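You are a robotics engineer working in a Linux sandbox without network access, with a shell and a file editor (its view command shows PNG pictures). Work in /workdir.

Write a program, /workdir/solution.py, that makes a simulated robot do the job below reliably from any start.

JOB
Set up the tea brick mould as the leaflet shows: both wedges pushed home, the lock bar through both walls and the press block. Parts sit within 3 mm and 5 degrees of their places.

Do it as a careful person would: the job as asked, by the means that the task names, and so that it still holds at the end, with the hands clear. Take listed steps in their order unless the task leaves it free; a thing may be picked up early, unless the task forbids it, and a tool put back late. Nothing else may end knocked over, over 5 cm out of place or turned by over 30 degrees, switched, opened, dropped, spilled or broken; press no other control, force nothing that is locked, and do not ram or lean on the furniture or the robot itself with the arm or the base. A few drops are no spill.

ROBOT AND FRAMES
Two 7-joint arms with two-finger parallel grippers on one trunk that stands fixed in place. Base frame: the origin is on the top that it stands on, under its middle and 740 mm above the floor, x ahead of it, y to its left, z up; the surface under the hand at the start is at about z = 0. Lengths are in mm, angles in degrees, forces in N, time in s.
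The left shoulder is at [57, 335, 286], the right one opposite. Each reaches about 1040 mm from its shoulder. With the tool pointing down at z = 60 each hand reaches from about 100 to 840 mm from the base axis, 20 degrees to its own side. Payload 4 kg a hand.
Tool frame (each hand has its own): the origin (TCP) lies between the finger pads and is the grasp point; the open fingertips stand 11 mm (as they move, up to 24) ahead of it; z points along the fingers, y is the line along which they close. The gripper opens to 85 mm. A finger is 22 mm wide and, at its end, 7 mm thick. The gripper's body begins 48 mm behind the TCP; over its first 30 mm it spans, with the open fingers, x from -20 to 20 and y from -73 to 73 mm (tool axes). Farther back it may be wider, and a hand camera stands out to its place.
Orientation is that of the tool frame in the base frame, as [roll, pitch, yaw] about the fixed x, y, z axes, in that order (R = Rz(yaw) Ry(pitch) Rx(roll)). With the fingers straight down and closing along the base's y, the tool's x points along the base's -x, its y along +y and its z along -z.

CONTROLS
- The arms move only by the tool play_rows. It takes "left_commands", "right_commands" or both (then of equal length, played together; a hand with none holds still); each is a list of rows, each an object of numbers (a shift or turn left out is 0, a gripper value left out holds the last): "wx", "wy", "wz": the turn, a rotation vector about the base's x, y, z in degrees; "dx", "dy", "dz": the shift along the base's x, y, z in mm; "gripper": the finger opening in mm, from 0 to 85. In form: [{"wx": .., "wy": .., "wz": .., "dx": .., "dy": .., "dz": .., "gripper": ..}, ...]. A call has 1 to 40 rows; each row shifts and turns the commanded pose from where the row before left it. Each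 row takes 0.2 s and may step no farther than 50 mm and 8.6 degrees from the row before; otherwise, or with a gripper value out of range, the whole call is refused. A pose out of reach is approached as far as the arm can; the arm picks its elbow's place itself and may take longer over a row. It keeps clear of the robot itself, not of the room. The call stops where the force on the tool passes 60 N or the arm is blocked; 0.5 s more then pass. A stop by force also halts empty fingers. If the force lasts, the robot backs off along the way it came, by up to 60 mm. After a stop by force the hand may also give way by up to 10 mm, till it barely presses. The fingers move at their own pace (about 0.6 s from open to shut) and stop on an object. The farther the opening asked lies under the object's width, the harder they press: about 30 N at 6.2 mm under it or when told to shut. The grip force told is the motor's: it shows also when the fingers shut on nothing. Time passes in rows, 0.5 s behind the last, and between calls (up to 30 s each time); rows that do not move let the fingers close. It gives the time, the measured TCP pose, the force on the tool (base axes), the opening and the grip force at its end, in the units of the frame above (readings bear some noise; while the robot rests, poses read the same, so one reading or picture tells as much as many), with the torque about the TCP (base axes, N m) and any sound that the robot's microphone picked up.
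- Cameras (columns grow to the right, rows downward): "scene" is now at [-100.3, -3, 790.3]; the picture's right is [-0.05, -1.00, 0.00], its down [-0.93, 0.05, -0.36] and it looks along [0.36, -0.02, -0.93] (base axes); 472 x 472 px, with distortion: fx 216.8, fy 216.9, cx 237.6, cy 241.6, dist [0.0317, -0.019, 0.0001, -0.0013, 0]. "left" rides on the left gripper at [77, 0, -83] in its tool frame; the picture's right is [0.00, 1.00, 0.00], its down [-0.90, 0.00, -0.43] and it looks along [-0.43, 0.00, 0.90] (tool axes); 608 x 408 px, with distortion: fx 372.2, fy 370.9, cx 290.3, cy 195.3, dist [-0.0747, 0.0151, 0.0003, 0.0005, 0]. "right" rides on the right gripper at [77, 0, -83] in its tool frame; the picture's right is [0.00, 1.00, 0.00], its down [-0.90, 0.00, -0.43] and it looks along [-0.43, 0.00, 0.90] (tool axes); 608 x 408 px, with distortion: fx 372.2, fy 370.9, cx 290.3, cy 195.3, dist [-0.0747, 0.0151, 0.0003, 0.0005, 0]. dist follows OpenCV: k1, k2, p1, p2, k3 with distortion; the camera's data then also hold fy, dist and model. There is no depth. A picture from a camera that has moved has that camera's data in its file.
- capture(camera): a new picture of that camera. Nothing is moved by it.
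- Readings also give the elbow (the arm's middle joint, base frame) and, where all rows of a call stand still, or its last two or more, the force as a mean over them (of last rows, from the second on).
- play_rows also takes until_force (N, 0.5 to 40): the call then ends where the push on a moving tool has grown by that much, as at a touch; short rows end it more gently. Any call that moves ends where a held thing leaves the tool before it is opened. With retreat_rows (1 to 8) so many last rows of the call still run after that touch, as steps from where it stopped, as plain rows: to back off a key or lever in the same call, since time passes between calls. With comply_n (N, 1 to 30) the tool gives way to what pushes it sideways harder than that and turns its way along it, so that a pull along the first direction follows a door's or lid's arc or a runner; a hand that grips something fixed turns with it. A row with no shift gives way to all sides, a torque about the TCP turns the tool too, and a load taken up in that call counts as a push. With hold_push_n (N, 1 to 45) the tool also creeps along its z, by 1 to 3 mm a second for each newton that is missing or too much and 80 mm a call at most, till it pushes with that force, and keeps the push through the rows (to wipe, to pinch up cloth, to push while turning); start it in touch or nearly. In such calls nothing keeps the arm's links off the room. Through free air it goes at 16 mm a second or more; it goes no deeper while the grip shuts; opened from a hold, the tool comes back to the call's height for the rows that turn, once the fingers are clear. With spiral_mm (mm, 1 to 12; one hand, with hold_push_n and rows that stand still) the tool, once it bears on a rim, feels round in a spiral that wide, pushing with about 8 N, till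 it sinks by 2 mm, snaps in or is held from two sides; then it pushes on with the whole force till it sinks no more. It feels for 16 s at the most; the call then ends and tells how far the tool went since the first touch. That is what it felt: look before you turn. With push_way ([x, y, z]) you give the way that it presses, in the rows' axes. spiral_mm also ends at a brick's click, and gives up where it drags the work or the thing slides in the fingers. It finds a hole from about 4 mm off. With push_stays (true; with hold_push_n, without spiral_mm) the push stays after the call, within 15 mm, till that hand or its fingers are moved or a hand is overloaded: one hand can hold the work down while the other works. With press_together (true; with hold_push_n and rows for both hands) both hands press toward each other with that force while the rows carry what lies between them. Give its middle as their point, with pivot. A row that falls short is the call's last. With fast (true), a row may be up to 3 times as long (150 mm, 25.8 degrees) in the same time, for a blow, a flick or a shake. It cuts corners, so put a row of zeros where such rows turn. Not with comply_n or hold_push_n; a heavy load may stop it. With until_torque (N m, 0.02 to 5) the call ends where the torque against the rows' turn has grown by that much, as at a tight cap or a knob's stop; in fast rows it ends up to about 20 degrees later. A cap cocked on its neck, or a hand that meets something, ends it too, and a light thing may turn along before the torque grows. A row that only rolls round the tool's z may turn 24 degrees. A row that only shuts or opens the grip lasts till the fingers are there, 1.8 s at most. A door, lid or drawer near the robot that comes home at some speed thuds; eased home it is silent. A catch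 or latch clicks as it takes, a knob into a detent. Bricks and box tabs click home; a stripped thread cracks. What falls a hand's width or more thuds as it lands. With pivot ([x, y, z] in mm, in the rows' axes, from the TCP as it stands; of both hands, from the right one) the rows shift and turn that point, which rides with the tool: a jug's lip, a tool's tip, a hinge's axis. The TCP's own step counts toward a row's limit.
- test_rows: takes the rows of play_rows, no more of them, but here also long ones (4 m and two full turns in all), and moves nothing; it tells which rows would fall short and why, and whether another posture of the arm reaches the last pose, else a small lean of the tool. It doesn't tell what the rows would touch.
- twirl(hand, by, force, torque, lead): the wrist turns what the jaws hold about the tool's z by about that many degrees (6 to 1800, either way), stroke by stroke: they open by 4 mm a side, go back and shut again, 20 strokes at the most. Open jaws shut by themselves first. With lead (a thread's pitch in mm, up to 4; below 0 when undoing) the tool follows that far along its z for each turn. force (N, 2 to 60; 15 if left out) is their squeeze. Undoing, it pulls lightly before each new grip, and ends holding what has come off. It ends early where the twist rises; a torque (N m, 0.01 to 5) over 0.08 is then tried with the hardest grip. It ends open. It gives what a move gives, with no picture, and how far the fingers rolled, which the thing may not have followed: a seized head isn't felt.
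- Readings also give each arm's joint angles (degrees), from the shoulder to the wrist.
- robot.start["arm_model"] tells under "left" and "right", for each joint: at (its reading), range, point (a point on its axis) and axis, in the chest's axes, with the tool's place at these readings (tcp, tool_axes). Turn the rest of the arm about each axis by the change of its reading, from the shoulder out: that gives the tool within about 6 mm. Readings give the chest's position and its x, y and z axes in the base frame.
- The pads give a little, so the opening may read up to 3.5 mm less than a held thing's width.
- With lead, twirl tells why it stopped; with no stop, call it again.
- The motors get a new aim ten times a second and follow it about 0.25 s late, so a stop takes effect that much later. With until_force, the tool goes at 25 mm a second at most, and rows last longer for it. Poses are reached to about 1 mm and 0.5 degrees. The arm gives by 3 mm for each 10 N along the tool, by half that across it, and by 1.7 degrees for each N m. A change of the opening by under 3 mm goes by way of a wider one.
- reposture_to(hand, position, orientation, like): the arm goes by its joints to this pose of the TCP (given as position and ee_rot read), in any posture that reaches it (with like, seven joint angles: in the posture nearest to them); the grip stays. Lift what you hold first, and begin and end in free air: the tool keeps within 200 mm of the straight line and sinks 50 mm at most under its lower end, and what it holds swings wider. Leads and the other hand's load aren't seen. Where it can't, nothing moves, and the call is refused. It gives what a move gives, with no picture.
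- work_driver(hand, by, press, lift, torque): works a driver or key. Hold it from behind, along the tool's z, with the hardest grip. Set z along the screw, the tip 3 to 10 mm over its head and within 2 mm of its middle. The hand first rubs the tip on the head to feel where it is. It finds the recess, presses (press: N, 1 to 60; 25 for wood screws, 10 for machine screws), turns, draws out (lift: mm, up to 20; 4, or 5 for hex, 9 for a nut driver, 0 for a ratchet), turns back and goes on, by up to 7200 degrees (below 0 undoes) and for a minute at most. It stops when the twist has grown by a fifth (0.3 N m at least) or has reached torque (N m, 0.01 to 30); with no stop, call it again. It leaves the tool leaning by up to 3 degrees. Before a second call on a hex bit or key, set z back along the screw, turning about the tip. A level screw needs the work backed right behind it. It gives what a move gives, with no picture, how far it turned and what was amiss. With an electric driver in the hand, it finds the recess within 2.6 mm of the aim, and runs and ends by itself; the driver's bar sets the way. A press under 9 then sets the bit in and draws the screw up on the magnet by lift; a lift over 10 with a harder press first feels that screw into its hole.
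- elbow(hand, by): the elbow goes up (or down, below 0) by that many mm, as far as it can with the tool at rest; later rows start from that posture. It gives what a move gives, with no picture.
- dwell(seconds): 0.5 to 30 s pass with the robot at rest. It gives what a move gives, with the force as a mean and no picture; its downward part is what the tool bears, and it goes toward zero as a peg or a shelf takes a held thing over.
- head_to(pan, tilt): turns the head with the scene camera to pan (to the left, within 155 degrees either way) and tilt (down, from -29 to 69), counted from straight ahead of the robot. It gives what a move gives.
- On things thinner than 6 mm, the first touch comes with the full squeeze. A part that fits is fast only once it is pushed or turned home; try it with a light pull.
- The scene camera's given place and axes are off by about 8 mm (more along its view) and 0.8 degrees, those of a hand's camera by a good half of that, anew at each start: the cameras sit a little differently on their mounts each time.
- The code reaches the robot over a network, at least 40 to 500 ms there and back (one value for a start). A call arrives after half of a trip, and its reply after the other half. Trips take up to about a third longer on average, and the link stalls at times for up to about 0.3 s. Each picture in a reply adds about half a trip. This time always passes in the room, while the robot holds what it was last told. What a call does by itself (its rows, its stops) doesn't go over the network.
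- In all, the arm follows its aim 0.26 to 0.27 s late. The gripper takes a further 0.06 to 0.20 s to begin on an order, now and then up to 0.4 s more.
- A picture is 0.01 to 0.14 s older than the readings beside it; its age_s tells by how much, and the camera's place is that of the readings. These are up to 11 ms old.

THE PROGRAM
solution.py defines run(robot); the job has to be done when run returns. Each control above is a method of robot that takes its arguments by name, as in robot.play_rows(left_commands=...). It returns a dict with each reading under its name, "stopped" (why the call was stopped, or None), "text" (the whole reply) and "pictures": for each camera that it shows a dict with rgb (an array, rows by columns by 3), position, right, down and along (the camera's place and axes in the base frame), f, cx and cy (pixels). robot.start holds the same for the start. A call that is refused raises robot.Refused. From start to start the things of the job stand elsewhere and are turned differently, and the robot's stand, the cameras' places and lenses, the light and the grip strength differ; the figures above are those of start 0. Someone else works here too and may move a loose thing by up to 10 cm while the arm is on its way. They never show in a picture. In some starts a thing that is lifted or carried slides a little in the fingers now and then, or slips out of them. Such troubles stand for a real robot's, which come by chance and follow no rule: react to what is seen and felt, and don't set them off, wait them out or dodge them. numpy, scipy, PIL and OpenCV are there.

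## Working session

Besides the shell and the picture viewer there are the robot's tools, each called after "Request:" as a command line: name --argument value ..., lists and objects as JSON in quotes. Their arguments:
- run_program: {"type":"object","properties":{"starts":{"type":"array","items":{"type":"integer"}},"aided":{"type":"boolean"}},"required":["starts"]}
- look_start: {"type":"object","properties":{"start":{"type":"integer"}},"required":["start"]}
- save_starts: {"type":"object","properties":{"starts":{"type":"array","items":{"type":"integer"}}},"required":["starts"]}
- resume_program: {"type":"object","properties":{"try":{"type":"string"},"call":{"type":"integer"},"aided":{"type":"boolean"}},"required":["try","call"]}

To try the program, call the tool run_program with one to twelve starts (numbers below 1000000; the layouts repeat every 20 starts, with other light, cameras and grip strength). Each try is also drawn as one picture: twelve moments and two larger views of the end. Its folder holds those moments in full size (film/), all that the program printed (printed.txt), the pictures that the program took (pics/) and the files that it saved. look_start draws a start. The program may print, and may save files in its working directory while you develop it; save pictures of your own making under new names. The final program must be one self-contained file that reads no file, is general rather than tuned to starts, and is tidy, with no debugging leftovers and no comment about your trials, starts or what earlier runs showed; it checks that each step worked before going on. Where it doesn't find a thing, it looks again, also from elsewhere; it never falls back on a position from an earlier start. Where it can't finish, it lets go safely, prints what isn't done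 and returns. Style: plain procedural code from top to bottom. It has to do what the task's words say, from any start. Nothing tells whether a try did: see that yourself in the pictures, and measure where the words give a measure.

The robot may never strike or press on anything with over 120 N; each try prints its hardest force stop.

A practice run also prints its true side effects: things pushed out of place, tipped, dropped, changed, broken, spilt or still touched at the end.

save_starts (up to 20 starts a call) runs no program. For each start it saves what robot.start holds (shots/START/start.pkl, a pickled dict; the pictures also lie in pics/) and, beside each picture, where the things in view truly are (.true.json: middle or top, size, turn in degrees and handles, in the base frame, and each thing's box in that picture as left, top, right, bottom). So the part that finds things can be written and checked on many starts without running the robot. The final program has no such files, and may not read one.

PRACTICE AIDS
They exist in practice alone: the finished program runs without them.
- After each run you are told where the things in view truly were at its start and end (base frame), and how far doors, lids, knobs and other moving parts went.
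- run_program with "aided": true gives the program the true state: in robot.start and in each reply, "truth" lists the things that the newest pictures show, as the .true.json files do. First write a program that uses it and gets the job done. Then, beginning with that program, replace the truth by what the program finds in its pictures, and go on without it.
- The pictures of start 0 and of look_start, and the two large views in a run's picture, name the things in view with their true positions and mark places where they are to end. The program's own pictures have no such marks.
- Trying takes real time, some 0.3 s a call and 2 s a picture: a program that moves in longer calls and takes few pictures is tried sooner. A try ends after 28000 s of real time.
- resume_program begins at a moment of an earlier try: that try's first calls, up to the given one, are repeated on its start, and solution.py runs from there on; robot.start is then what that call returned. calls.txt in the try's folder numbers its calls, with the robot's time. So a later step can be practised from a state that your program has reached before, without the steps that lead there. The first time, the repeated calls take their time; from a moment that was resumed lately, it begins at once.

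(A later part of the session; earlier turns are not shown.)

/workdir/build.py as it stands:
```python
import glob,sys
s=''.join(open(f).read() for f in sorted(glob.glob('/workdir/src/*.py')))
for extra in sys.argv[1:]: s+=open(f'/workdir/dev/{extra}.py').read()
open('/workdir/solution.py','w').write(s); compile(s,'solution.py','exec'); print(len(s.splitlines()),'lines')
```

```bash
cd /workdir && cat src/g_steps.py
```

```text
# ---------------------------------------------------------------- picking and seating

# How far a held part may be off if it has kept its place in the fingers, if it has slid down, and if it was pushed about.
HELD_FAST, SLID, PUSHED = (0.2, 0.3, 0.1, 0.1, 0.1, 0.4), (0.2, 0.3, 4, 0.2, 4, 0.4), (4, 0.3, 4, 0.2, 8, 0.4)
# Heights over the seat at which a part first meets a narrow gap, the highest first.
ENTRIES = {'plate': (2.7,), 'long wall': (7.8,), 'short wall': (64,), 'wedge': (20,), 'press block': (41.5, 13.5)}
# Where to try next, in mm across the way in, when a part does not enter.
SEARCH = [(0, 0), (0, 0), (0.8, 0), (-0.8, 0), (0, 0.8), (0, -0.8), (0, 0), (0.9, 0.9), (-0.9, -0.9), (0.9, -0.9), (-0.9, 0.9),
          (1.6, 0), (-1.6, 0), (0, 1.6), (0, -1.6)]
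BAR_SEARCH = [(0, 0), (0, 3), (0, -3), (0, 6), (3, 0), (-3, 0), (0, -6), (0, 9)]


def close_on(hand, kind, width):
    set_fingers(hand, 0)
    if not -4.5 < reading(hand, 'opening') - width < 1.3 + width / 30:
        raise Setback(f'the fingers did not close on the {kind}')


def let_go(hand):
    set_fingers(hand, STATE['load'].pop(hand)['width'] + 7)


def rise(hand, height):
    line_to(hand, raised(tool_of(hand), height), 5, until_force=12)


def come_down(hand, tool, kind):
    """Bring the open fingers from over a part down round it."""
    for distance in (HOVER - 15, 4, 0):
        if line_to(hand, backed(tool, distance), 5, until_force=6) and distance:
            raise Setback(f'the fingers met something on their way to the {kind}')


def pick(plan):
    """Take the part and lift it. Returns False, with the hand still open, if it lies otherwise than was planned for."""
    hand, thing, width = plan['hand'], plan['thing'], plan['width']
    planned = thing['pose']
    make_way_for(hand)
    travel(hand, backed(taking_pose(planned, plan), HOVER), plan['opening'])
    views = [look(hand)]
    if planned[2, 2] > 0.999 and planned[2, 3] < 2:
        fit_either_way(views, thing, STATE['things'], 24)
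    else:
        fit(views, [thing], (1.5, 1.5, 0.2, 0.2, 0.2, 1.5), STATE['things'])
    if agreement(views, thing, STATE['things']) < 0.5:
        raise Setback(f"the {thing['kind']} is not where it was")
    if max(map(norm, difference(planned, thing['pose']))) > 5:
        return False
    tool = taking_pose(thing['pose'], plan)
    come_down(hand, tool, thing['kind'])
    close_on(hand, thing['kind'], width)
    shift, turn = difference(np.eye(4), inv(tool) @ tool_of(hand))
    in_hand = inv(plan['grip'] @ frame(shift[0], 0, shift[2], pitch=turn[1]))
    STATE['load'][hand] = dict(thing=thing, width=width, in_hand=in_hand, gripped=in_hand, origin=thing['pose'])
    rise(hand, 45)
    return True


def check_load(hand, view):
    """Measure how the part sits in the fingers; tell how well the picture bears that out.

    The part is taken to sit as it was gripped unless another pose fits the picture clearly better.
    """
    load, tool, results = STATE['load'][hand], view['tool'], []
    others = without(STATE['things'], load['thing'])
    level = frame(yaw=np.degrees(np.arctan2(-tool[0, 1], tool[1, 1])))
    for start, spread, reach, handicap in (('gripped', HELD_FAST, 0, 0), ('in_hand', HELD_FAST, 0, 0.04),
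                                           ('in_hand', SLID, 16, 0.08), ('in_hand', PUSHED, 24, 0.2)):
        trial = dict(load['thing'], pose=tool @ load[start])
        fit([view], [trial], spread, others, axes=level, reach=reach)
        score = agreement([view], trial, others)
        results.append((score - handicap, score, trial['pose']))
    _, score, load['thing']['pose'] = max(results, key=lambda result: result[0])
    load['in_hand'] = inv(tool) @ load['thing']['pose']
    return score


def check_mould(view):
    """Measure where the bed and the parts in it are; tell how well the picture bears that out."""
    bed = the_bed()
    fit([view], [bed], (3, 3, 0.02, 0.01, 0.01, 2), STATE['things'], widths=(4, 2, 1.5))
    if agreement([view], bed, STATE['things']) < 0.6:
        fit([view], [bed], ON_TABLE, STATE['things'], reach=30)
    fit([view], bed['parts'], IN_SEAT, STATE['things'], axes=bed['pose'], widths=(3, 2, 1.5))
    return agreement([view], bed, STATE['things'])


def on_bed(thing, point):
    return apply(inv(the_bed()['pose']) @ thing['pose'], np.array(point, float))


def aim(kind, seat):
    """The seat, in the base frame, adjusted to where the parts around it really are."""
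    seat = seat.copy()
    walls = sorted(seated('long wall'), key=lambda wall: on_bed(wall, (0, 0, 0))[1])
    if kind == 'short wall':
        near, far = (max((on_bed(wall, (x, -2.5, 72)) for x in (-48.2, 48.2)), key=lambda end: end[0] * seat[0, 3]) for wall in walls)
        seat = moved(seat, 0, (0, 0, np.degrees(np.arctan2(near[0] - far[0], far[1] - near[1]))))
        seat[:2, 3] = (near + far)[:2] / 2
    elif kind == 'wedge':
        face = on_bed(walls[int(seat[1, 3] > 0)], (0, 7.4, 35))[1]
        seat[1, 3] = face + np.sign(face) * 8.5
    elif kind == 'press block':
        seat[0, 3] = np.mean([on_bed(wall, (0, 0, 36))[0] for wall in seated('short wall')])
        seat[1, 3] = np.mean([on_bed(wall, (0, 0, 72))[1] for wall in walls])
    elif kind == 'lock bar':
        near, far = (on_bed(wall, (0, 0, 57.15)) for wall in walls)
        seat = moved(seat, 0, (0, 0, np.degrees(np.arctan2(near[0] - far[0], far[1] - near[1]))))
        seat[0, 3] = (near + far)[0] / 2
    return the_bed()['pose'] @ seat


def take_aim(hand, seat):
    """Look at the mould and the held part; give the tool pose that has the part in its seat."""
    view, load = look(hand), STATE['load'][hand]
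    if check_load(hand, view) < 0.4:
        raise Setback(f"the {load['thing']['kind']} has shifted in the fingers")
    if check_mould(view) < 0.5:
        raise Setback('the bed is not where it was')
    return aim(load['thing']['kind'], seat) @ inv(load['in_hand'])


def height_over(hand, pose):
    return tool_of(hand)[2, 3] - pose[2, 3]


def lower_into_seat(hand, kind, goal):
    """Bring the held part down through each narrow gap, feeling its way; tell whether it is surely all the way down."""
    home = take_aim(hand, goal['seat'])
    outward = goal['pose'][:3, 1] * (kind == 'wedge')
    line_to(hand, moved(raised(home, height_over(hand, home) - 3), 2.5 * outward), 4, until_force=5)
    for entry in ENTRIES[kind]:
        line_to(hand, moved(raised(home, entry + 4), 2.5 * outward), 4, until_force=5)
        for offset in SEARCH:
            home = moved(take_aim(hand, goal['seat']), the_bed()['pose'][:3, :2] @ offset + 1.2 * outward)
            line_to(hand, raised(home, entry + 2), 1, until_force=4)
            line_to(hand, raised(home, entry - 5), 1, until_force=4)
            if height_over(hand, home) < max(entry - 2.5, 1.3):
                break
            rise(hand, 4)
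        else:
            raise Setback(f'the {kind} does not go in')
    if goal['short']:
        return False
    home = moved(home, -1.2 * outward)
    if height_over(hand, home) > 5:
        line_to(hand, raised(home, 3), 4, until_force=8)
    line_to(hand, raised(home, -5), 1, until_force=6)
    if height_over(hand, home) > 8:
        raise Setback(f'the {kind} does not come down to its seat')
    return height_over(hand, home) < 1.5


def push_home(hand, part, force):
    """Press on top of a part with the shut fingertips, and feel that it has gone all the way down."""
    seat, around = aim(part['kind'], part['seat']), obstacles(hand, part)
    length, width, top = SHAPES[part['kind']]['corners'].max(0)
    tool = inv(seat) @ tool_of(hand)
    tool[1:3, 3] = -finger_reach(0) * tool[1:3, 2]
    tool[0, 3] = np.clip(tool[0, 3], -20, 20) - finger_reach(0) * tool[0, 2]
    for offset in range(18):
        pads = apply(tool, pad_points(0)) + (0, offset, 0)
        over = (abs(pads[:, :2]) < (length, width)).all(1)
        home = seat @ moved(tool, (0, offset, top + 0.5 - pads[over, 2].min(initial=20)))
        if clearance(raised(home, -1), 0, around) > 0.3:
            break
    line_to(hand, raised(home, height_over(hand, home)))
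    set_fingers(hand, 0)
    line_to(hand, raised(home, WEDGE_SHORT + 4), 5, until_force=5)
    line_to(hand, raised(home, -14), 2, until_force=force)
    line_to(hand, raised(home, 4), 3)
    line_to(hand, raised(home, -4), 1, until_force=4)
    if abs(height_over(hand, home)) > 2.5:
        raise Setback(f"the {part['kind']} does not go home")
    rise(hand, 60)


def thread_bar(hand, goal):
    """Slide the held bar through the near wall and the block, the hand giving way to the holes."""
    home = take_aim(hand, goal['seat'])
    outward = aim('lock bar', goal['seat'])[:3, 0] * goal['side']
    across = np.transpose([np.cross(outward, (0, 0, 1)), (0, 0, 1)])
    for offset in BAR_SEARCH:
        line_to(hand, moved(home, BAR_START * outward + across @ offset), 4, until_force=5)
        line_to(hand, moved(home, BAR_REGRIP * outward + across @ offset), 3, until_force=6, comply_n=1)
        out = difference(home, tool_of(hand))[0] @ outward
        if out < BAR_REGRIP + 6:
            return
        line_to(hand, moved(tool_of(hand), (BAR_START - out) * outward), 4, comply_n=1)
    raise Setback('the lock bar does not go in')


def second_grip(plan, bar):
    """The tool pose that takes the threaded bar by its end, and by how much the bar is still off centre."""
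    seat = aim('lock bar', plan['goal']['seat'])
    rest = seat[:3, 0] * (seat[:3, 0] @ difference(seat, bar['pose'])[0])
    return moved(seat @ frame(plan['goal']['side'] * BAR_REGRIP) @ plan['grip'], rest), rest


def centre_bar(plan):
    """Take the threaded bar by its end and push it on, till it stands out equally from both walls."""
    hand, bar = plan['hand'], seated('lock bar')[0]
    make_way_for(hand)
    for _ in range(5):
        travel(hand, backed(second_grip(plan, bar)[0], HOVER), plan['width'] + 8)
        view = look(hand)
        if check_mould(view) < 0.4 or check_seat([view], bar) < 0.45:
            raise Setback('the lock bar is not to be seen in the mould')
        tool, rest = second_grip(plan, bar)
        if norm(rest) < 1.5:
            return
        come_down(hand, tool, 'lock bar')
        close_on(hand, 'lock bar', plan['width'])
        start = tool_of(hand)
        line_to(hand, moved(start, -rest), 3, until_force=8, comply_n=1)
        bar['pose'] = moved(bar['pose'], unit(rest) * (unit(rest) @ difference(start, tool_of(hand))[0]))
        set_fingers(hand, plan['width'] + 8)
        line_to(hand, backed(tool_of(hand), HOVER), 5, until_force=12)
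    raise Setback('the lock bar does not go through')


def set_down(hand, pose):
    """Stand the held part on the table at that pose, and leave it there."""
    load = STATE['load'][hand]
    travel(hand, raised(pose, 80) @ inv(load['in_hand']))
    check_load(hand, look(hand))
    tool = pose @ inv(load['in_hand'])
    if not line_to(hand, raised(tool, 5), 5, until_force=4):
        line_to(hand, raised(tool, -6), 1, until_force=3)
    let_go(hand)
    load['thing']['pose'] = pose
    STATE['dropped'].add(load['thing']['kind'])
    top = apply(pose, SHAPES[load['thing']['kind']]['corners'])[:, 2].max()
    rise(hand, max(70, top + 45 - tool[2, 3]))


def carry(plan):
    """Take the part just picked to its goal. Tell whether it is seated now."""
    hand, thing, goal, kind = plan['hand'], plan['thing'], plan['goal'], plan['thing']['kind']
    if 'seat' not in goal:
        set_down(hand, goal['pose'])
        return False
    travel(hand, way_in(kind, goal, plan['grip'])[0])
    down = thread_bar(hand, goal) if kind == 'lock bar' else lower_into_seat(hand, kind, goal)
    let_go(hand)
    rise(hand, 60)
    thing['seat'] = goal['seat']
    if kind != 'lock bar':
        thing['pose'] = aim(kind, goal['seat'])
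        if kind == 'wedge' or not down:
            push_home(hand, thing, 28 if kind == 'wedge' else 10)
        view = look(hand)
        if check_mould(view) < 0.4 or (kind != 'wedge' and check_seat([view], thing) < 0.45):
            raise Setback(f'the {kind} is not to be seen in its seat')
    the_bed()['parts'].append(thing)
    return True


def push_clear(thing):
    """Push a part that leaves the fingers no room out into the open."""
    for hand, tool, shift, drag in itertools.islice(pushes(thing), 1):
        STATE['failed'][hand].append(tool)
        STATE['dropped'].add(thing['kind'])
        make_way_for(hand)
        travel(hand, backed(tool, HOVER), 7)
        set_fingers(hand, 0)
        come_down(hand, tool, thing['kind'])
        if drag:
            play(hand, pause(8) + rows_between(tool, moved(tool, shift), 3), hold_push_n=5, until_force=14)
        else:
            line_to(hand, moved(tool, shift), 3, until_force=7)
            line_to(hand, moved(tool_of(hand), -4 * unit(shift)), 3, until_force=7)
        rise(hand, 70)


def seat_part(kind):
    for _ in range(10):
        choices = loose_parts(kind)
        plan = next_carry(choices)
        if not plan:
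            push_clear(choices[0])
            raise Setback(f'the {kind} lay where no grip brings it to its seat')
        STATE['plan'] = plan
        failed = STATE['failed'][plan['hand']]
        failed.append(plan['thing']['pose'] @ plan['grip'])
        if can_carry(plan):
            done = pick(plan) and carry(plan)
            failed.pop()
            if done:
                return
    raise Setback(f'the {kind} does not get to its seat')


# ---------------------------------------------------------------- the job

MOST_ATTEMPTS = 7


def start_high():
    for hand in HANDS:
        line_to(hand, raised(tool_of(hand), 400 - tool_of(hand)[2, 3]), 40)
    for hand in HANDS:
        swing_to(hand, overhead_pose(330, 450 * SIDE[hand]))


def free_hands():
    """Put back whatever a hand still holds, and lift both hands clear."""
    for hand in HANDS:
        load = STATE['load'].get(hand)
        if load:
            rise(hand, max(0, 100 - load['thing']['pose'][2, 3]))
            set_down(hand, load['origin'])
        elif tool_of(hand)[2, 3] < 150 or reading(hand, 'opening') < 5:
            set_fingers(hand, reading(hand, 'opening') + 7)
            rise(hand, 70)


def lower_loads():
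    """Lower whatever could not be put back till it rests on something, and let go of it there."""
    for hand in list(STATE['load']):
        line_to(hand, raised(tool_of(hand), -tool_of(hand)[2, 3]), 5, until_force=4)
        let_go(hand)
        rise(hand, 70)


def park_hands():
    for hand in HANDS:
        make_way_for(hand)


def build_mould():
    free_hands()
    if STATE['calibrated']:
        look_again()
    else:
        first_look()
    for kind in ORDER[parts_done():]:
        seat_part(kind)
    centre_bar(STATE['plan'])


def worked(step):
    try:
        step()
    except Setback as setback:
        print('Setback:', setback)
        return False
    return True


def fresh_state(robot):
    return dict(robot=robot, reply=robot.start, things=[], load={}, leaflets=np.zeros((0, 3)), calibrated=False,
                dropped=set(), failed={hand: [] for hand in HANDS}, aim={hand: np.eye(4) for hand in HANDS})


def run(robot):
    build_shapes()
    STATE.update(fresh_state(robot))
    worked(start_high)
    setbacks = []
    while not worked(build_mould):
        setbacks.append(parts_done())
        if setbacks.count(parts_done()) == MOST_ATTEMPTS:
            print('Not done:', ', '.join(ORDER[parts_done():]) or 'centring the lock bar')
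            break
    else:
        print('The mould is set up.')
    for step in (free_hands, lower_loads, park_hands):
        worked(step)
```

```bash
cd /workdir && cat src/f_plan.py src/e_survey.py
```

```text
# ---------------------------------------------------------------- choosing a grip

# Ways to hold each kind of part: the axis along which the fingers close, its width there, and spots for the fingertips.
HOLDS = {'plate': [(1, 52.4, [(x, 0, 7) for x in (0, -20, 20)]), (2, 10.6, [(x, 0, 5.3) for x in (-25, 0, 25)])],
         'long wall': [(1, 14.8, [(x, 0, 54) for x in (0, -24, 24)] + [(x, 0, 18) for x in (-24, 24)]),
                       (2, 71.8, [(x, 0, 35.9) for x in (-45, -24, 0, 24, 45)])],
         'short wall': [(1, 11.9, [(x, 0, 25) for x in (0, -8, 8)] + [(x, 0, 18) for x in (-21, 21)]),
                        (0, 62.6, [(0, 0, 22)]), (2, 35.8, [(x, 0, 17.9) for x in (-18, 0, 18)])],
         'wedge': [(0, 39.8, [(0, y, 30) for y in (4, 6, 8, 11, 14)] + [(0, -1, 24), (0, -2, 10)]), (1, 15.8, [(0, 0, 28)]),
                   (2, 37.8, [(0, -2.5, 18.9)])],
         'press block': [(1, 13.7, [(x, 0, 48) for x in (0, -20, 20)]), (1, 52.4, [(x, 0, 6.7) for x in (0, -25, 25)]),
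                         (2, 61.8, [(x, 0, 30.9) for x in (-20, 20)])],
         'lock bar': [(axis, 9.9, [(x, 0, 5) for x in (-20, 20)]) for axis in (1, 2)]}
# Where each kind of part sits on the bed, on one side or at one end; the other is half a turn away.
SEATS = {'plate': frame(z=15.4), 'long wall': frame(0, 34.5, 10.3), 'short wall': frame(48.2, 0, 18.2, 90),
         'wedge': frame(0, 50.4, 18.2), 'press block': frame(z=40.6), 'lock bar': frame(z=61.8, yaw=90)}
LEANS = sorted({*range(-70, 71, 10), -25, 25})
HOVER = 78
# How the open hand may come at a part: its roll about the fingertips, and by how much it is wider than the part.
ROOMY, TIGHT = [(0, 16)], [(0, 16), (5, 16), (-5, 16), (0, 9), (10, 16), (-10, 16)]
# Where the hand has no room to go lower, it lets a wedge go this far over its seat, with the thin end in the pocket.
WEDGE_SHORT = 14
# How far out of its seat the bar is when it comes down beside the mould, and when the hand takes its second grip.
BAR_START, BAR_REGRIP = 116, 38


def seats_for(kind):
    """The goals on the bed that a part of this kind may still go to. The bar may slide in from either side."""
    seats = [frame(yaw=turn) @ SEATS[kind] for turn in (0, 180)]
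    if kind == 'short wall':
        seats += [seat @ frame(yaw=180) for seat in seats]
    taken = [part['seat'][:2, 3] for part in seated(kind)]
    sides = (1, -1) if kind == 'lock bar' else (0,)
    shorts = (0, WEDGE_SHORT) if kind == 'wedge' else (0,)
    return [dict(seat=seat, pose=the_bed()['pose'] @ seat @ frame(y=short / 12), side=side, short=short, cost=short / 3)
            for seat, side, short in itertools.product(seats, sides, shorts)
            if all(norm(seat[:2, 3] - place) > 5 for place in taken)]


def free_places(thing):
    """Goals on bare spots of the mat where a part can be set down, to be gripped afresh."""
    spots = FLOOR_PLAN[::3, ::3][STATE['bare'][::3, ::3]][:, :2]
    around = obstacles('left', thing)
    room = KDTree(np.vstack([around[around[:, 2] < 140, :2], STATE['occupied']])).query(spots)[0]
    reach = norm(SHAPES[thing['kind']]['corners'][:, :2], axis=1).max()
    goals = []
    for ideal in ((380, 0), (400, 300), (400, -300)):
        costs = norm(spots - ideal, axis=1) / 100 + np.maximum(0, 110 - room) / 15 + 100 * (room < reach + 12)
        if costs.min() < 100:
            goals += [dict(pose=frame(*spots[costs.argmin()], 0, yaw) @ rest, cost=costs.min() / 3, dead_end=0)
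                      for rest, yaw in itertools.product(SHAPES[thing['kind']]['rests'], range(0, 360, 30))]
    return goals


def turns_needed(kind, pose):
    """How many quarter turns in the hand it takes to stand a resting part upright."""
    up = pose[2, :3]
    if up[2] > 0.9:
        return 0
    return 1 if abs(up[2]) < 0.5 and any(axis < 2 and abs(up[axis]) < 0.5 for axis, _, _ in HOLDS[kind]) else 2


def grips(kind, pose):
    """Tool poses, in the frame of a resting part, that come at it from above; the part's width there; their costs."""
    found = []
    for axis, width, spots in HOLDS[kind]:
        closing, downward = np.eye(3)[axis], -pose[2, :3]
        if abs(downward @ closing) > 0.5:
            continue
        downward = unit(downward - closing * (downward @ closing))
        for spot, sign, lean in itertools.product(spots, (1, -1), LEANS):
            grip = frame(*spot)
            grip[:3, :3] = np.transpose([np.cross(sign * closing, downward), sign * closing, downward])
            grip = grip @ frame(pitch=lean)
            lever = norm(np.cross(spot - SHAPES[kind]['centre'], downward))
            for depth in (10, 6, 3, 0, -3, -6)[:6 if turns_needed(kind, pose) else 4]:
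                tool = backed(grip, finger_reach(width) - depth)
                area = inside(kind, apply(tool, pad_points(width))).sum()
                if area > 60:
                    found.append((tool, width, lever / 15 - depth / 8 + 100 / area))
    return map(np.array, zip(*found))


def way_in(kind, goal, grip):
    """Poses that the tool goes through as it brings a part to a goal, from the outside in."""
    if goal.get('side'):
        poses = [goal['pose'] @ frame(goal['side'] * out) @ grip for out in (BAR_START, 2 * BAR_REGRIP, BAR_REGRIP)]
        return [raised(poses[0], 45), *poses]
    top = 80 if 'seat' not in goal else {'plate': 65, 'long wall': 80, 'press block': 55}.get(kind, 78)
    return [raised(goal['pose'] @ grip, rise) for rise in np.maximum((top, 25, 10, 0), goal.get('short', 0))]


def taking_pose(pose, plan):
    """Where the tool takes the part: at the grip, but rolled about the fingertips if there is little room."""
    reach = finger_reach(plan['width'])
    return pose @ plan['grip'] @ frame(z=reach, roll=plan['roll']) @ frame(z=-reach)


def failures(hand, tools):
    """How often the hand has had no success at about this tool pose, or at each of many."""
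    return sum(norm((tools - failed) * (60, 60, 60, 1), axis=(-2, -1)) < 22 for failed in STATE['failed'][hand])


def can_take(thing, pose, plan, around):
    """Whether the open hand gets to that grip, and closes, without touching anything else."""
    own = np.insert(apply(pose, SHAPES[thing['kind']]['surface']), 3, 0, axis=1)
    tool, width = taking_pose(pose, plan), plan['width']
    pads = [apply(inv(pose) @ tool, pad_points(width) + (0, side * (width / 2 - 4), 0)) for side in (1, -1)]
    return (clearance(tool, width, around) > 0 and clearance(pose @ plan['grip'], width + 4, own) > 0
            and all(clearance(backed(tool, distance), plan['opening'], around) > 0 for distance in (0.7, 25, 50, HOVER))
            and clearance(raised(tool, 45), width, around) > 0 and leeway(plan['hand'], tool) > 0
            and all(inside(thing['kind'], pad).sum() > 55 for pad in pads))


def plans(thing, pose, goals, approaches):
    """For each goal that a part at this pose can be brought to in one grip, the best plan; the best first."""
    kind = thing['kind']
    all_grips, widths, grip_costs = grips(kind, pose)
    options, most_lean = [], 55 if approaches is ROOMY else 72
    for hand in HANDS:
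        tools = pose @ all_grips
        slack = np.min([leeway(hand, poses) for poses in (tools, backed(tools, HOVER), raised(tools, 45))], axis=0)
        misses = failures(hand, tools)
        for number, goal in enumerate(goals):
            way = way_in(kind, goal, all_grips)
            least = np.min([slack, leeway(hand, way[0]), leeway(hand, way[-1])], axis=0)
            lean = np.degrees(np.arccos(np.clip(-np.maximum(tools[:, 2, 2], way[-1][:, 2, 2]), -1, 1)))
            costs = goal['cost'] + grip_costs + 2 * misses + lean / 10 + np.maximum(0, 20 - least) / 5
            options += [(costs[index], hand, index, number) for index in np.flatnonzero((least > 0) & (lean < most_lean))]
    around = {hand: obstacles(hand, thing) for hand in HANDS}
    takes, reached = {}, set()
    for cost, hand, index, number in sorted(options):
        if (hand, index) not in takes:
            tries = [dict(thing=thing, hand=hand, grip=all_grips[index], width=widths[index], roll=roll,
                          opening=min(widths[index] + spare, 85)) for roll, spare in approaches]
            takes[hand, index] = next((plan for plan in tries if can_take(thing, pose, plan, around[hand])), None)
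        plan, goal = takes[hand, index], goals[number]
        if plan and number not in reached and all(clearance(tool, plan['width'] + spare, around[hand]) > 0
                                                  for spare in (7, 0) for tool in way_in(kind, goal, plan['grip'])[::-1]):
            reached.add(number)
            yield dict(plan, goal=goal, cost=cost)


def first_carry(thing, pose, carries, places, approaches):
    """The plan for the first of so many carries that take a part from this pose to a seat; None if there is none."""
    kind = thing['kind']
    if turns_needed(kind, pose) >= carries:
        return None
    if carries == 1:
        return next(plans(thing, pose, seats_for(kind), approaches), None)
    goals = [goal for goal in places if max(turns_needed(kind, goal['pose']), goal['dead_end']) < carries - 1]
    for plan in plans(thing, pose, goals, approaches):
        if first_carry(thing, plan['goal']['pose'], carries - 1, places, approaches):
            return plan
        plan['goal']['dead_end'] = carries - 1
    return None


def loose_parts(kind):
    """The parts of this kind that may be taken next, the nearest to the mould first; only that one if it lies on the mould."""
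    def distance(thing):
        return norm((centre_of(thing) - centre_of(the_bed()))[:2])

    parts = sorted((thing for thing in STATE['things'] if thing['kind'] == kind and is_loose(thing)), key=distance)
    if not parts:
        raise Setback(f'no loose {kind} is to be seen')
    return parts[:1] if distance(parts[0]) < 110 else parts


def next_carry(choices):
    """The best plan for any of these parts: straight to its seat if it can be, else by way of the table. None if there is none."""
    for carries, approaches in ((1, ROOMY), (1, TIGHT), (2, ROOMY), (3, ROOMY), (2, TIGHT), (3, TIGHT), (4, TIGHT)):
        found = [plan for thing in choices if (plan := first_carry(thing, thing['pose'], carries, free_places(thing), approaches))]
        if found:
            return min(found, key=lambda plan: plan['cost'])
    return None


def can_carry(plan):
    """Whether there is a free way for the part, once lifted, to its goal."""
    thing, grip = plan['thing'], plan['grip']
    start, end = raised(taking_pose(thing['pose'], plan), 45), way_in(thing['kind'], plan['goal'], grip)[0]
    return route(plan['hand'], start, end, plan['width'], dict(thing=thing, in_hand=inv(grip))) is not None


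def ways_out(thing):
    """Headings and shifts along which a part can slide; those that leave it most in the open come first."""
    own, others = apply(thing['pose'], SHAPES[thing['kind']]['surface']), without(STATE['things'], thing)
    tree = KDTree(np.vstack([obstacles('left', thing)[:, :3], np.insert(STATE['occupied'], 2, 10, axis=1)]))
    options = []
    for angle in range(0, 360, 5):
        heading = frame(*centre_of(thing)[:2], 0, angle)
        for length in range(5, 105, 5):
            shift = length * heading[:3, 0]
            if any(overlaps(dict(thing, pose=moved(thing['pose'], shift)), other) for other in others):
                break
            if length % 20 == 0:
                options.append((length / 12 - np.minimum(tree.query(own + shift)[0], 50).mean(), heading, shift))
    return [option[1:] for option in sorted(options, key=lambda option: option[0])]


def pushes(thing):
    """Ways to move a part into the open with the shut fingertips, from behind it or else from on top of it.

    Each is the hand, the tool pose, the shift, and whether it is a drag from on top.
    """
    own = apply(thing['pose'], SHAPES[thing['kind']]['surface'])
    around = {hand: obstacles(hand, thing) for hand in HANDS}
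    for heading, shift in ways_out(thing):
        local = apply(inv(heading), own)
        lane, top = local[abs(local[:, 1]) < 16], local[norm(local[:, :2], axis=1) < 18, 2].max()
        tips = [(frame(lane[:, 0].min() - 16, 0, height + 11 * np.sin(np.radians(lean)), pitch=-lean) @ frame(yaw=yaw), False)
                for height in np.arange(lane[:, 2].min() + 2, lane[:, 2].max() - 3, 4) for lean in (20, 0, 40) for yaw in (0, 180)]
        tips += [(frame(0, aside, top + 2, yaw), True) for aside in (0, 5, -5) for yaw in (90, 270, 0, 180)]
        for (tip, drag), hand in itertools.product(tips, HANDS):
            tool = backed(heading @ tip @ DOWN, finger_reach(0))
            way = [backed(tool, distance) for distance in (0, 25, 50, HOVER)]
            way += [moved(tool, share * shift) for share in (0.25, 0.5, 0.75, 1)]
            if (not failures(hand, tool) and leeway(hand, np.array(way)).min() > 0
                    and all(clearance(pose, 0, around[hand]) > 0 for pose in way)):
                yield hand, tool, shift + 5 * heading[:3, 0], drag


# ---------------------------------------------------------------- looking around

WANTED = {'bed': 1, 'press block': 1, 'long wall': 2, 'plate': 1, 'short wall': 2, 'wedge': 2, 'lock bar': 1}
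ORDER = ('plate', 'long wall', 'long wall', 'short wall', 'short wall', 'wedge', 'wedge', 'press block', 'lock bar')
IN_SEAT = (0.5, 0.5, 0.1, 0.3, 0.1, 0.4)
SURVEYS = ([(330, 450), (330, 150)], [(450, 120), (450, 400), (280, 680)], [(230, 30), (380, 580), (400, 280)])


def the_bed():
    return STATE['things'][0]


def seated(kind):
    return [part for part in the_bed()['parts'] if part['kind'] == kind]


def parts_done():
    return len(the_bed()['parts']) if STATE['things'] else 0


def next_kind():
    return (*ORDER, None)[parts_done()]


def overhead_pose(x, y):
    """The tool pose from which the hand's camera looks almost straight down from high above that spot."""
    return frame(x, y, 520, pitch=-20) @ DOWN @ frame(*-NOMINAL_MOUNT[:3, 3])


def survey(spots):
    views = []
    for hand in HANDS:
        if tool_of(HANDS[hand == 'left'])[1, 3] * SIDE[hand] > -400:
            make_way_for(hand)
        for x, y in spots:
            travel(hand, overhead_pose(x, y * SIDE[hand]), 85)
            views.append(look(hand))
    return views


def viewpoints(hand, target, count):
    """Up to `count` reachable tool poses that see the target from close by and from different sides."""
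    around = obstacles(hand)
    options = []
    for distance, pitch, yaw in itertools.product((240, 320, 420), (0, -20, 15, -40), range(0, 360, 15)):
        camera = frame(*target, yaw, pitch) @ DOWN @ moved(NOMINAL_MOUNT, -NOMINAL_MOUNT[:3, 3]) @ frame(z=-distance)
        pose = camera @ inv(NOMINAL_MOUNT)
        if leeway(hand, pose) > 4 and clearance(pose, 85, around) > 25:
            options.append((distance / 4 + abs(pitch), yaw, pose))
    chosen = []
    while options and len(chosen) < count:
        chosen.append(min(options, key=lambda option: option[0] - min([abs(wrap(option[1] - other[1])) for other in chosen] + [120])))
        options = [option for option in options if abs(wrap(option[1] - chosen[-1][1])) > 25]
    return sorted((pose for _, _, pose in chosen), key=lambda pose: joints_for(hand, pose)[6])


def look_around(spot, count):
    """Close pictures of a spot from several sides, by each hand in turn."""
    for hand in HANDS[::-1]:
        make_way_for(hand)
        for pose in viewpoints(hand, spot, count):
            if route(hand, tool_of(hand), pose, 85):
                travel(hand, pose, 85)
                yield look(hand)


def calibrate(bed, views):
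    """Find how the hand cameras sit on their mounts, by looking at the bed from several sides."""
    fit(views, [bed], ON_TABLE, reach=14, calibrate=True)
    close = []
    for view in look_around(centre_of(bed), 4):
        close.append(view)
        fit(views + close, [bed], ON_TABLE, reach=30, calibrate=True)
    if min((agreement([view], bed) for view in close), default=0) < 0.5:
        raise Setback('the pictures of the bed do not agree')
    return close


def missing_parts():
    known = [thing['kind'] for thing in STATE['things']]
    return [kind for kind, count in WANTED.items() for _ in range(count - known.count(kind))]


def find_fallen(views, kind):
    """A part that lies anyhow, or None: find its colour over the mat, then look there from several sides."""
    cells = lattice((-60, -840, 3), (700, 840, 130), 6)
    mat = ndimage.binary_closing(STATE['bare'], np.ones((45, 45)))
    votes = sum(colour_votes(view, kind, STATE['things'], cells) for view in views)
    votes = ndimage.gaussian_filter(np.maximum(votes, 0) ** 2, 1.5) * np.exp(-norm(cells - centre_of(the_bed()), axis=3) / 300)
    votes[~mat[tuple(((cells - FLOOR_PLAN[0, 0]) // CELL).astype(int).T[:2])].T] = 0
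    for post in (*SHOULDERS.values(), np.zeros(3)):
        votes[norm((cells - post)[..., :2], axis=3) < 65] = 0
    for _ in range(5 if kind == next_kind() else 2):
        spot = cells.reshape(-1, 3)[votes.argmax()]
        votes[norm(cells - spot, axis=3) < 60] = 0
        close = list(look_around(spot, 3))
        if close and (thing := find_anyhow(close, kind, STATE['things'], spot)):
            return thing
    return None


def find_parts(views):
    """Find the loose parts: first those that stand as they did, with more pictures while any is missing, then the others."""
    for spots in (*SURVEYS[1:], None):
        for kind in missing_parts():
            if kind not in STATE['dropped'] and (thing := find(views, kind, STATE['things'])):
                STATE['things'].append(thing)
        if spots and missing_parts():
            views += survey(spots)
    map_table(views)
    for kind in missing_parts():
        if thing := find_in_seat(views, kind) or find_fallen(views, kind):
            STATE['things'].append(thing)
    map_strangers()


def first_look():
    """Find the bed, calibrate the hand cameras on it, and find the parts."""
    STATE.update(things=[], mount={hand: NOMINAL_MOUNT for hand in HANDS})
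    views, beds = [], []
    for spots in SURVEYS:
        if not beds:
            views += survey(spots)
            map_table(views)
            beds = [bed for view in views if (bed := find([view], 'bed', [], least=0.45))]
    if not beds:
        raise Setback('the bed is not to be seen')
    STATE['things'] = [dict(max(beds, key=lambda bed: bed['score']), parts=[])]
    close = calibrate(the_bed(), views)
    find_parts(views)
    fit(views + close, STATE['things'], ON_TABLE, widths=(3, 2, 1.5), calibrate=True)
    STATE['calibrated'] = True


def find_mould(views):
    """Find the bed again, with the parts that sit in it; tell whether it is there."""
    bed, results = the_bed(), []
    rough = [pose for view in views for _, pose in guesses(view, 'bed', [])]
    last = bed['pose']
    for pose in [last, *rough, *(pose @ frame(yaw=180) for pose in rough)]:
        put(bed, pose)
        fit(views, [bed], ON_TABLE, bed['parts'], reach=8)
        mould = [bed, *bed['parts']]
        score = np.mean([agreement(views, thing, mould) for thing in mould]) * min(1, agreement(views, bed, mould) / 0.55)
        results.append((score - norm(difference(last, bed['pose'])[1]) / 3000, bed['pose']))
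    score, pose = max(results, key=lambda result: result[0])
    put(bed, pose if score > 0.4 else last)
    return score > 0.4


def check_seat(views, part):
    """Measure a part that should be in its seat, or the bar along its holes; tell how well the pictures bear that out."""
    slides = part['kind'] == 'lock bar'
    fit(views, [part], (5, 0.5, 0.1, 0.1, 0.1, 0.4) if slides else IN_SEAT, STATE['things'], axes=part['pose'], widths=(4, 2, 1.5))
    return agreement(views, part, STATE['things']) * min(1, own_colour(views, part, STATE['things']) / 0.3)


def find_in_seat(views, kind):
    """The part that is next in turn, now added to the mould, if it has come to rest in its seat after all; else None."""
    if kind != next_kind():
        return None
    outs = range(-64, 65, 4) if kind == 'lock bar' else (0,)
    trials = [dict(kind=kind, seat=goal['seat'], pose=goal['pose'] @ frame(out)) for goal in seats_for(kind)[:4] for out in outs]
    scores = [check_seat(views, trial) for trial in trials]
    if max(scores) < 0.6:
        return None
    the_bed()['parts'].append(trials[np.argmax(scores)])
    return the_bed()['parts'][-1]


def look_again():
    """After a setback nothing is taken for granted: find the mould and all loose parts afresh."""
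    views = survey(SURVEYS[0])
    for spots in SURVEYS[1:]:
        if find_mould(views):
            break
        views += survey(spots)
    STATE['things'] = [the_bed(), *the_bed()['parts']]
    find_parts(views)
```

```bash
cd /workdir && cat dev/debug.py | head -120; grep -h "travel .* dq" runs/02[1-7]_*/log.txt | awk '{d=$NF; if (d>100) a++; else if (d>30) b++; else c++} END {print a, b, c}'; grep "travel .* dq" runs/02[1-7]_*/log.txt | awk '$NF>30' | cut -c1-150 | head -40; grep -c REFUSED runs/02[1-7]_*/log.txt | grep -v ":0"
```

```text
# ======== development only ========
import warnings; warnings.simplefilter('ignore')
import pickle, time, traceback, copy, functools
np.set_printoptions(precision=1, suppress=True, linewidth=300)
_LOG = open('log.txt', 'w'); _VIEWS = []; _N = [0]
def log(*a): print(f"[{_N[0]} {STATE['reply']['time']:.0f}s]", *a, file=_LOG, flush=True)
def _six(T): return np.r_[T[:3, 3], Rotation.from_matrix(T[:3, :3]).as_euler('xyz', degrees=True)]
def _state(): return copy.deepcopy({k: v for k, v in STATE.items() if k not in ('robot', 'reply', 'truth')})
class _Robot:
    def __init__(self, robot): self.r = robot; self.start = robot.start; self.Refused = robot.Refused
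    def __getattr__(self, name):
        def f(**kw):
            try: out = getattr(self.r, name)(**kw)
            except self.Refused as e:
                _N[0] += 1; log('   !! REFUSED', name, kw if name != 'play_rows' else '', e); raise
            _N[0] += 1
            if name == 'capture':
                _VIEWS.append(dict(n=_N[0], pic=dict(out['pictures'][kw['camera']], rgb=cv2.imencode('.jpg', out['pictures'][kw['camera']]['rgb'], [cv2.IMWRITE_JPEG_QUALITY, 97, cv2.IMWRITE_JPEG_SAMPLING_FACTOR, cv2.IMWRITE_JPEG_SAMPLING_FACTOR_444])[1]), hand=kw['camera'], tool=tool_of(kw['camera']), opening=reading(kw['camera'], 'opening'), truth=out.get('truth')))
                STATE['truth'] = out.get('truth')
            elif name != 'test_rows':
                h = kw.get('hand') or ('left' if 'left_commands' in kw else 'right')
                extra = [l for l in out['text'].split('\n') if l.strip() and not l.startswith(('left_', 'right_', 'time', 'chest', 'head', 'truth', 'left joints', 'right joints', 'stopped in row'))]
                st = out['stopped']
                if st and 'the force on the tool changed' in st: st = 'touch'
                if st or extra: log('   !!', name, st, out[h + '_wrist_force'], extra)
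            return out
        return f
def _trace(name, show):
    fn = globals()[name]
    def g(*a, **k):
        try: r = fn(*a, **k)
        except Setback as e:
            log(name, 'SETBACK', e); raise
        s = show(r, *a, **k)
        if s: log(name, s)
        return r
    globals()[name] = g
def _snap():
    if _VIEWS: _VIEWS[-1].update(things=[dict(kind=t['kind'], pose=t['pose'].copy(), placed=not is_loose(t)) for t in STATE['things']], mount=dict(STATE['mount']))
    return ''
def _err(h, pose): return np.concatenate(difference(pose, tool_of(h)))
def _onbed(t): return _six(inv(t['seat']) @ inv(the_bed()['pose']) @ t['pose'])
def _list(): return '\n' + '\n'.join(f"      {t['kind']} {_six(t['pose'])} {t['score']:.2f}" for t in STATE['things'] if 'seat' not in t)
_trace('line_to', lambda r, h, pose, *a, **k: f"{a} {k} err {_err(h, pose)} F {reading(h, 'wrist_force')} op {reading(h, 'opening')}")
_trace('travel', lambda r, h, pose, *a, **k: f"{h} {_six(pose)} dq {np.abs(np.array(reading(h, 'joint angles')) - joints_for(h, pose)).max():.0f}")
_trace('set_fingers', lambda r, h, o: f"{o:.1f} -> {reading(h, 'opening')} grip {reading(h, 'grip_force')} F {reading(h, 'wrist_force')}")
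_trace('check_load', lambda r, h, *a: f"{r:.2f} in_hand {_six(STATE['load'][h]['in_hand'])}" + _snap())
_trace('check_mould', lambda r, *a: f"{r:.2f} bed {_six(the_bed()['pose'])[[0, 1, 5]]} " + ' '.join(f"{t['kind'][:2]}{_onbed(t)}" for t in the_bed()['parts'][-2:]) + _snap())
_trace('check_seat', lambda r, v, t: len(v) == 1 and f"{t['kind']} {r:.2f} colour {own_colour(v, t, STATE['things']):.2f} {_onbed(t)}" + _snap())
_trace('find_in_seat', lambda r, v, k: r and f"{k} parts {parts_done()}")
_trace('push_clear', lambda r, t: 'done')
_trace('centre_bar', lambda r, p: 'done')
_trace('first_look', lambda r: _list() + str([np.concatenate(difference(NOMINAL_MOUNT, STATE['mount'][h])) for h in HANDS]) + _snap())
_trace('look_again', lambda r: _list() + _snap())
_trace('find_mould', lambda r, v: f"{r} {_six(the_bed()['pose'])}")
def _planned(p, choices):
    _STATES[_N[0]] = _state(); kind = choices[0]['kind']
    if not p: return '==== NO PLAN ' + kind + str(_six(choices[0]['pose']))
    return f"==== {kind} {p['hand']} grip {_six(p['grip'])} roll {p['roll']} op {p['opening']:.0f} cost {p['cost']:.1f} " + (f"seat {p['goal']['short']}" if 'seat' in p['goal'] else f"stage {_six(p['goal']['pose'])}")
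_STATES = {}
_trace('next_carry', _planned)
_trace('pick', lambda r, p: f"{r}")
_trace('carry', lambda r, p: f"{r}")
_trace('fit_either_way', lambda r, v, t, o, reach=0: reach and f"{t['kind']} {r:.2f} {_six(t['pose'])}" + _snap())
_run = run
def run(robot):
    t0 = time.time()
    try: _run(_Robot(robot))
    except Exception:
        traceback.print_exc(file=_LOG); print('CRASH', traceback.format_exc()[-300:])
    log('real time', time.time() - t0, 'cpu', time.process_time(), 'MB', __import__('resource').getrusage(0).ru_maxrss // 1024); _LOG.close()
    pickle.dump(dict(views=_VIEWS, states=_STATES, state=_state()), open('views.pkl', 'wb'))
15 40 6799
runs/023_start51/log.txt:[447 1766s] travel left [186.1  30.  415.7 180.  -20.    0. ] dq 95
runs/023_start53/log.txt:[73 269s] travel left [186.1  30.  415.7 180.  -20.    0. ] dq 99
runs/023_start53/log.txt:[205 870s] travel left [186.1  30.  415.7 180.  -20.    0. ] dq 99
runs/023_start54/log.txt:[538 1940s] travel right [186.1 -30.  415.7 180.  -20.    0. ] dq 98
runs/023_start56/log.txt:[186 702s] travel left [186.1  30.  415.7 180.  -20.    0. ] dq 99
runs/023_start58/log.txt:[74 286s] travel left [186.1  30.  415.7 180.  -20.    0. ] dq 100
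runs/024_start60/log.txt:[649 2304s] travel left [186.1  30.  415.7 180.  -20.    0. ] dq 98
runs/024_start60/log.txt:[656 2336s] travel right [186.1 -30.  415.7 180.  -20.    0. ] dq 97
runs/024_start60/log.txt:[912 3361s] travel left [ 386.8 -280.9  123.2  180.   -42.3  -60. ] dq 75
runs/024_start60/log.txt:[993 3629s] travel left [186.1  30.  415.7 180.  -20.    0. ] dq 97
runs/024_start60/log.txt:[1000 3661s] travel right [186.1 -30.  415.7 180.  -20.    0. ] dq 100
runs/024_start60/log.txt:[1348 5147s] travel left [186.1  30.  415.7 180.  -20.    0. ] dq 99
runs/024_start62/log.txt:[269 771s] travel left [186.1  30.  415.7 180.  -20.    0. ] dq 98
runs/024_start62/log.txt:[503 1669s] travel left [186.1  30.  415.7 180.  -20.    0. ] dq 95
runs/024_start63/log.txt:[199 693s] travel left [186.1  30.  415.7 180.  -20.    0. ] dq 95
runs/024_start63/log.txt:[539 1961s] travel left [186.1  30.  415.7 180.  -20.    0. ] dq 102
runs/024_start66/log.txt:[204 837s] travel right [186.1 -30.  415.7 180.  -20.    0. ] dq 96
runs/024_start66/log.txt:[325 1328s] travel left [186.1  30.  415.7 180.  -20.    0. ] dq 98
runs/024_start66/log.txt:[688 2929s] travel left [ -99.3 -277.5  262.1 -180.    15.   150. ] dq 66
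runs/024_start66/log.txt:[852 3740s] travel right [186.1 -30.  415.7 180.  -20.    0. ] dq 99
runs/024_start66/log.txt:[1215 5545s] travel right [186.1 -30.  415.7 180.  -20.    0. ] dq 99
runs/024_start66/log.txt:[1317 6078s] travel left [ -99.3 -277.5  262.1 -180.    15.   150. ] dq 66
runs/024_start66/log.txt:[1324 6116s] travel right [368.5 -43.7  81.5 179.6 -40.    3.9] dq 181
runs/024_start68/log.txt:[442 1452s] travel right [ 269.6   79.    87.5 -179.7  -40.    98.4] dq 182
runs/024_start68/log.txt:[776 2572s] travel right [ 333.4  269.4  111.7 -180.    50.  -150. ] dq 180
runs/024_start68/log.txt:[856 2826s] travel left [186.1  30.  415.7 180.  -20.    0. ] dq 99
runs/024_start68/log.txt:[1433 5093s] travel left [186.1  30.  415.7 180.  -20.    0. ] dq 99
runs/024_start70/log.txt:[161 558s] travel left [ 440.  -259.1  104.4 -180.   -50.2  -90. ] dq 181
runs/024_start70/log.txt:[561 2021s] travel left [186.1  30.  415.7 180.  -20.    0. ] dq 99
runs/024_start72/log.txt:[165 536s] travel right [186.1 -30.  415.7 180.  -20.    0. ] dq 97
runs/024_start72/log.txt:[361 1177s] travel right [ 388.9  300.8  106.4 -180.    47.3 -150. ] dq 181
runs/024_start72/log.txt:[688 2178s] travel left [ 395.  -288.5  117.9  180.   -50.   -90. ] dq 179
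runs/024_start75/log.txt:[75 268s] travel left [186.1  30.  415.7 180.  -20.    0. ] dq 94
runs/024_start75/log.txt:[155 546s] travel left [186.1  30.  415.7 180.  -20.    0. ] dq 94
runs/024_start75/log.txt:[221 786s] travel left [186.1  30.  415.7 180.  -20.    0. ] dq 100
runs/024_start75/log.txt:[471 1637s] travel left [186.1  30.  415.7 180.  -20.    0. ] dq 99
runs/025_start70/log.txt:[501 1739s] travel left [186.1  30.  415.7 180.  -20.    0. ] dq 102
runs/026_start61/log.txt:[533 1601s] travel left [186.1  30.  415.7 180.  -20.    0. ] dq 99
runs/026_start64/log.txt:[369 1353s] travel right [333.7 151.1  81.2 179.8 -40.   79. ] dq 117
runs/026_start64/log.txt:[383 1378s] travel right [343.8 201.  101.6 179.8 -39.8  79. ] dq 178
runs/023_start51/log.txt:2
runs/023_start54/log.txt:1
runs/023_start56/log.txt:1
runs/023_start58/log.txt:1
runs/024_start60/log.txt:1
runs/024_start66/log.txt:3
runs/024_start68/log.txt:2
runs/024_start72/log.txt:3
runs/024_start75/log.txt:1
runs/026_start63/log.txt:15
runs/026_start64/log.txt:5
runs/026_start67/log.txt:2
runs/026_start75/log.txt:1
runs/027_start80/log.txt:21
```

```bash
cd /workdir && python -c "
import pickle,glob
s=pickle.load(open(sorted(glob.glob('shots/*/start.pkl'))[0],'rb'))
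for h in ('left','right'):
    m=s['arm_model'][h]
    print(h, m.keys() if isinstance(m,dict) else type(m))
    for j in m['joints']: print(j)
"; ls runs/027_start80; sed -n 250,262p runs/027_start80/calls.txt | cut -c1-400; cat dev/mkresume.py dev/one_part.py
```

```text
left dict_keys(['at', 'range', 'point', 'axis', 'slides', 'tcp', 'tool_axes'])
calls.txt
film
film.png
log.txt
pics
printed.txt
solution.py
views.pkl
250 818.9 s reposture_to
251 825.2 s reposture_to
252 827.3 s play_rows
253 827.8 s capture
254 830.2 s play_rows
255 834.0 s play_rows
256 835.5 s play_rows
257 837.4 s play_rows
258 840.6 s play_rows
259 843.8 s play_rows
260 846.6 s play_rows
261 849.7 s play_rows
262 852.7 s play_rows
# usage: mkresume.py RUN CALL BODYFILE  -> solution.py that restores STATE as at that call and runs body()
import sys,pickle,base64,zlib,subprocess
D=pickle.load(open(f'/workdir/runs/{sys.argv[1]}/views.pkl','rb')); st=D['states'][int(sys.argv[2])]
blob=base64.b64encode(zlib.compress(pickle.dumps(st))).decode()
open('/workdir/dev/_resume.py','w').write(f'''

import base64, zlib
def _run(robot):
    build_shapes()
    STATE.update(fresh_state(robot))
    STATE.update(pickle.loads(zlib.decompress(base64.b64decode("{blob}"))))
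    _N[0] = {sys.argv[2]}
    body()
'''+open(sys.argv[3]).read())
subprocess.run(['python','/workdir/build.py','debug','_resume'])
def body():
    before = parts_done()
    ok = worked(lambda: seat_part(next_kind()))
    def again():
        free_hands(); look_again()
        if parts_done() == before: seat_part(next_kind())
    for _ in range(4):
        ok = ok or worked(again)
    worked(park_hands)Traceback (most recent call last):
  File "<string>", line 7, in <module>
    for j in m['joints']: print(j)
             ~^^^^^^^^^^
KeyError: 'joints'
```

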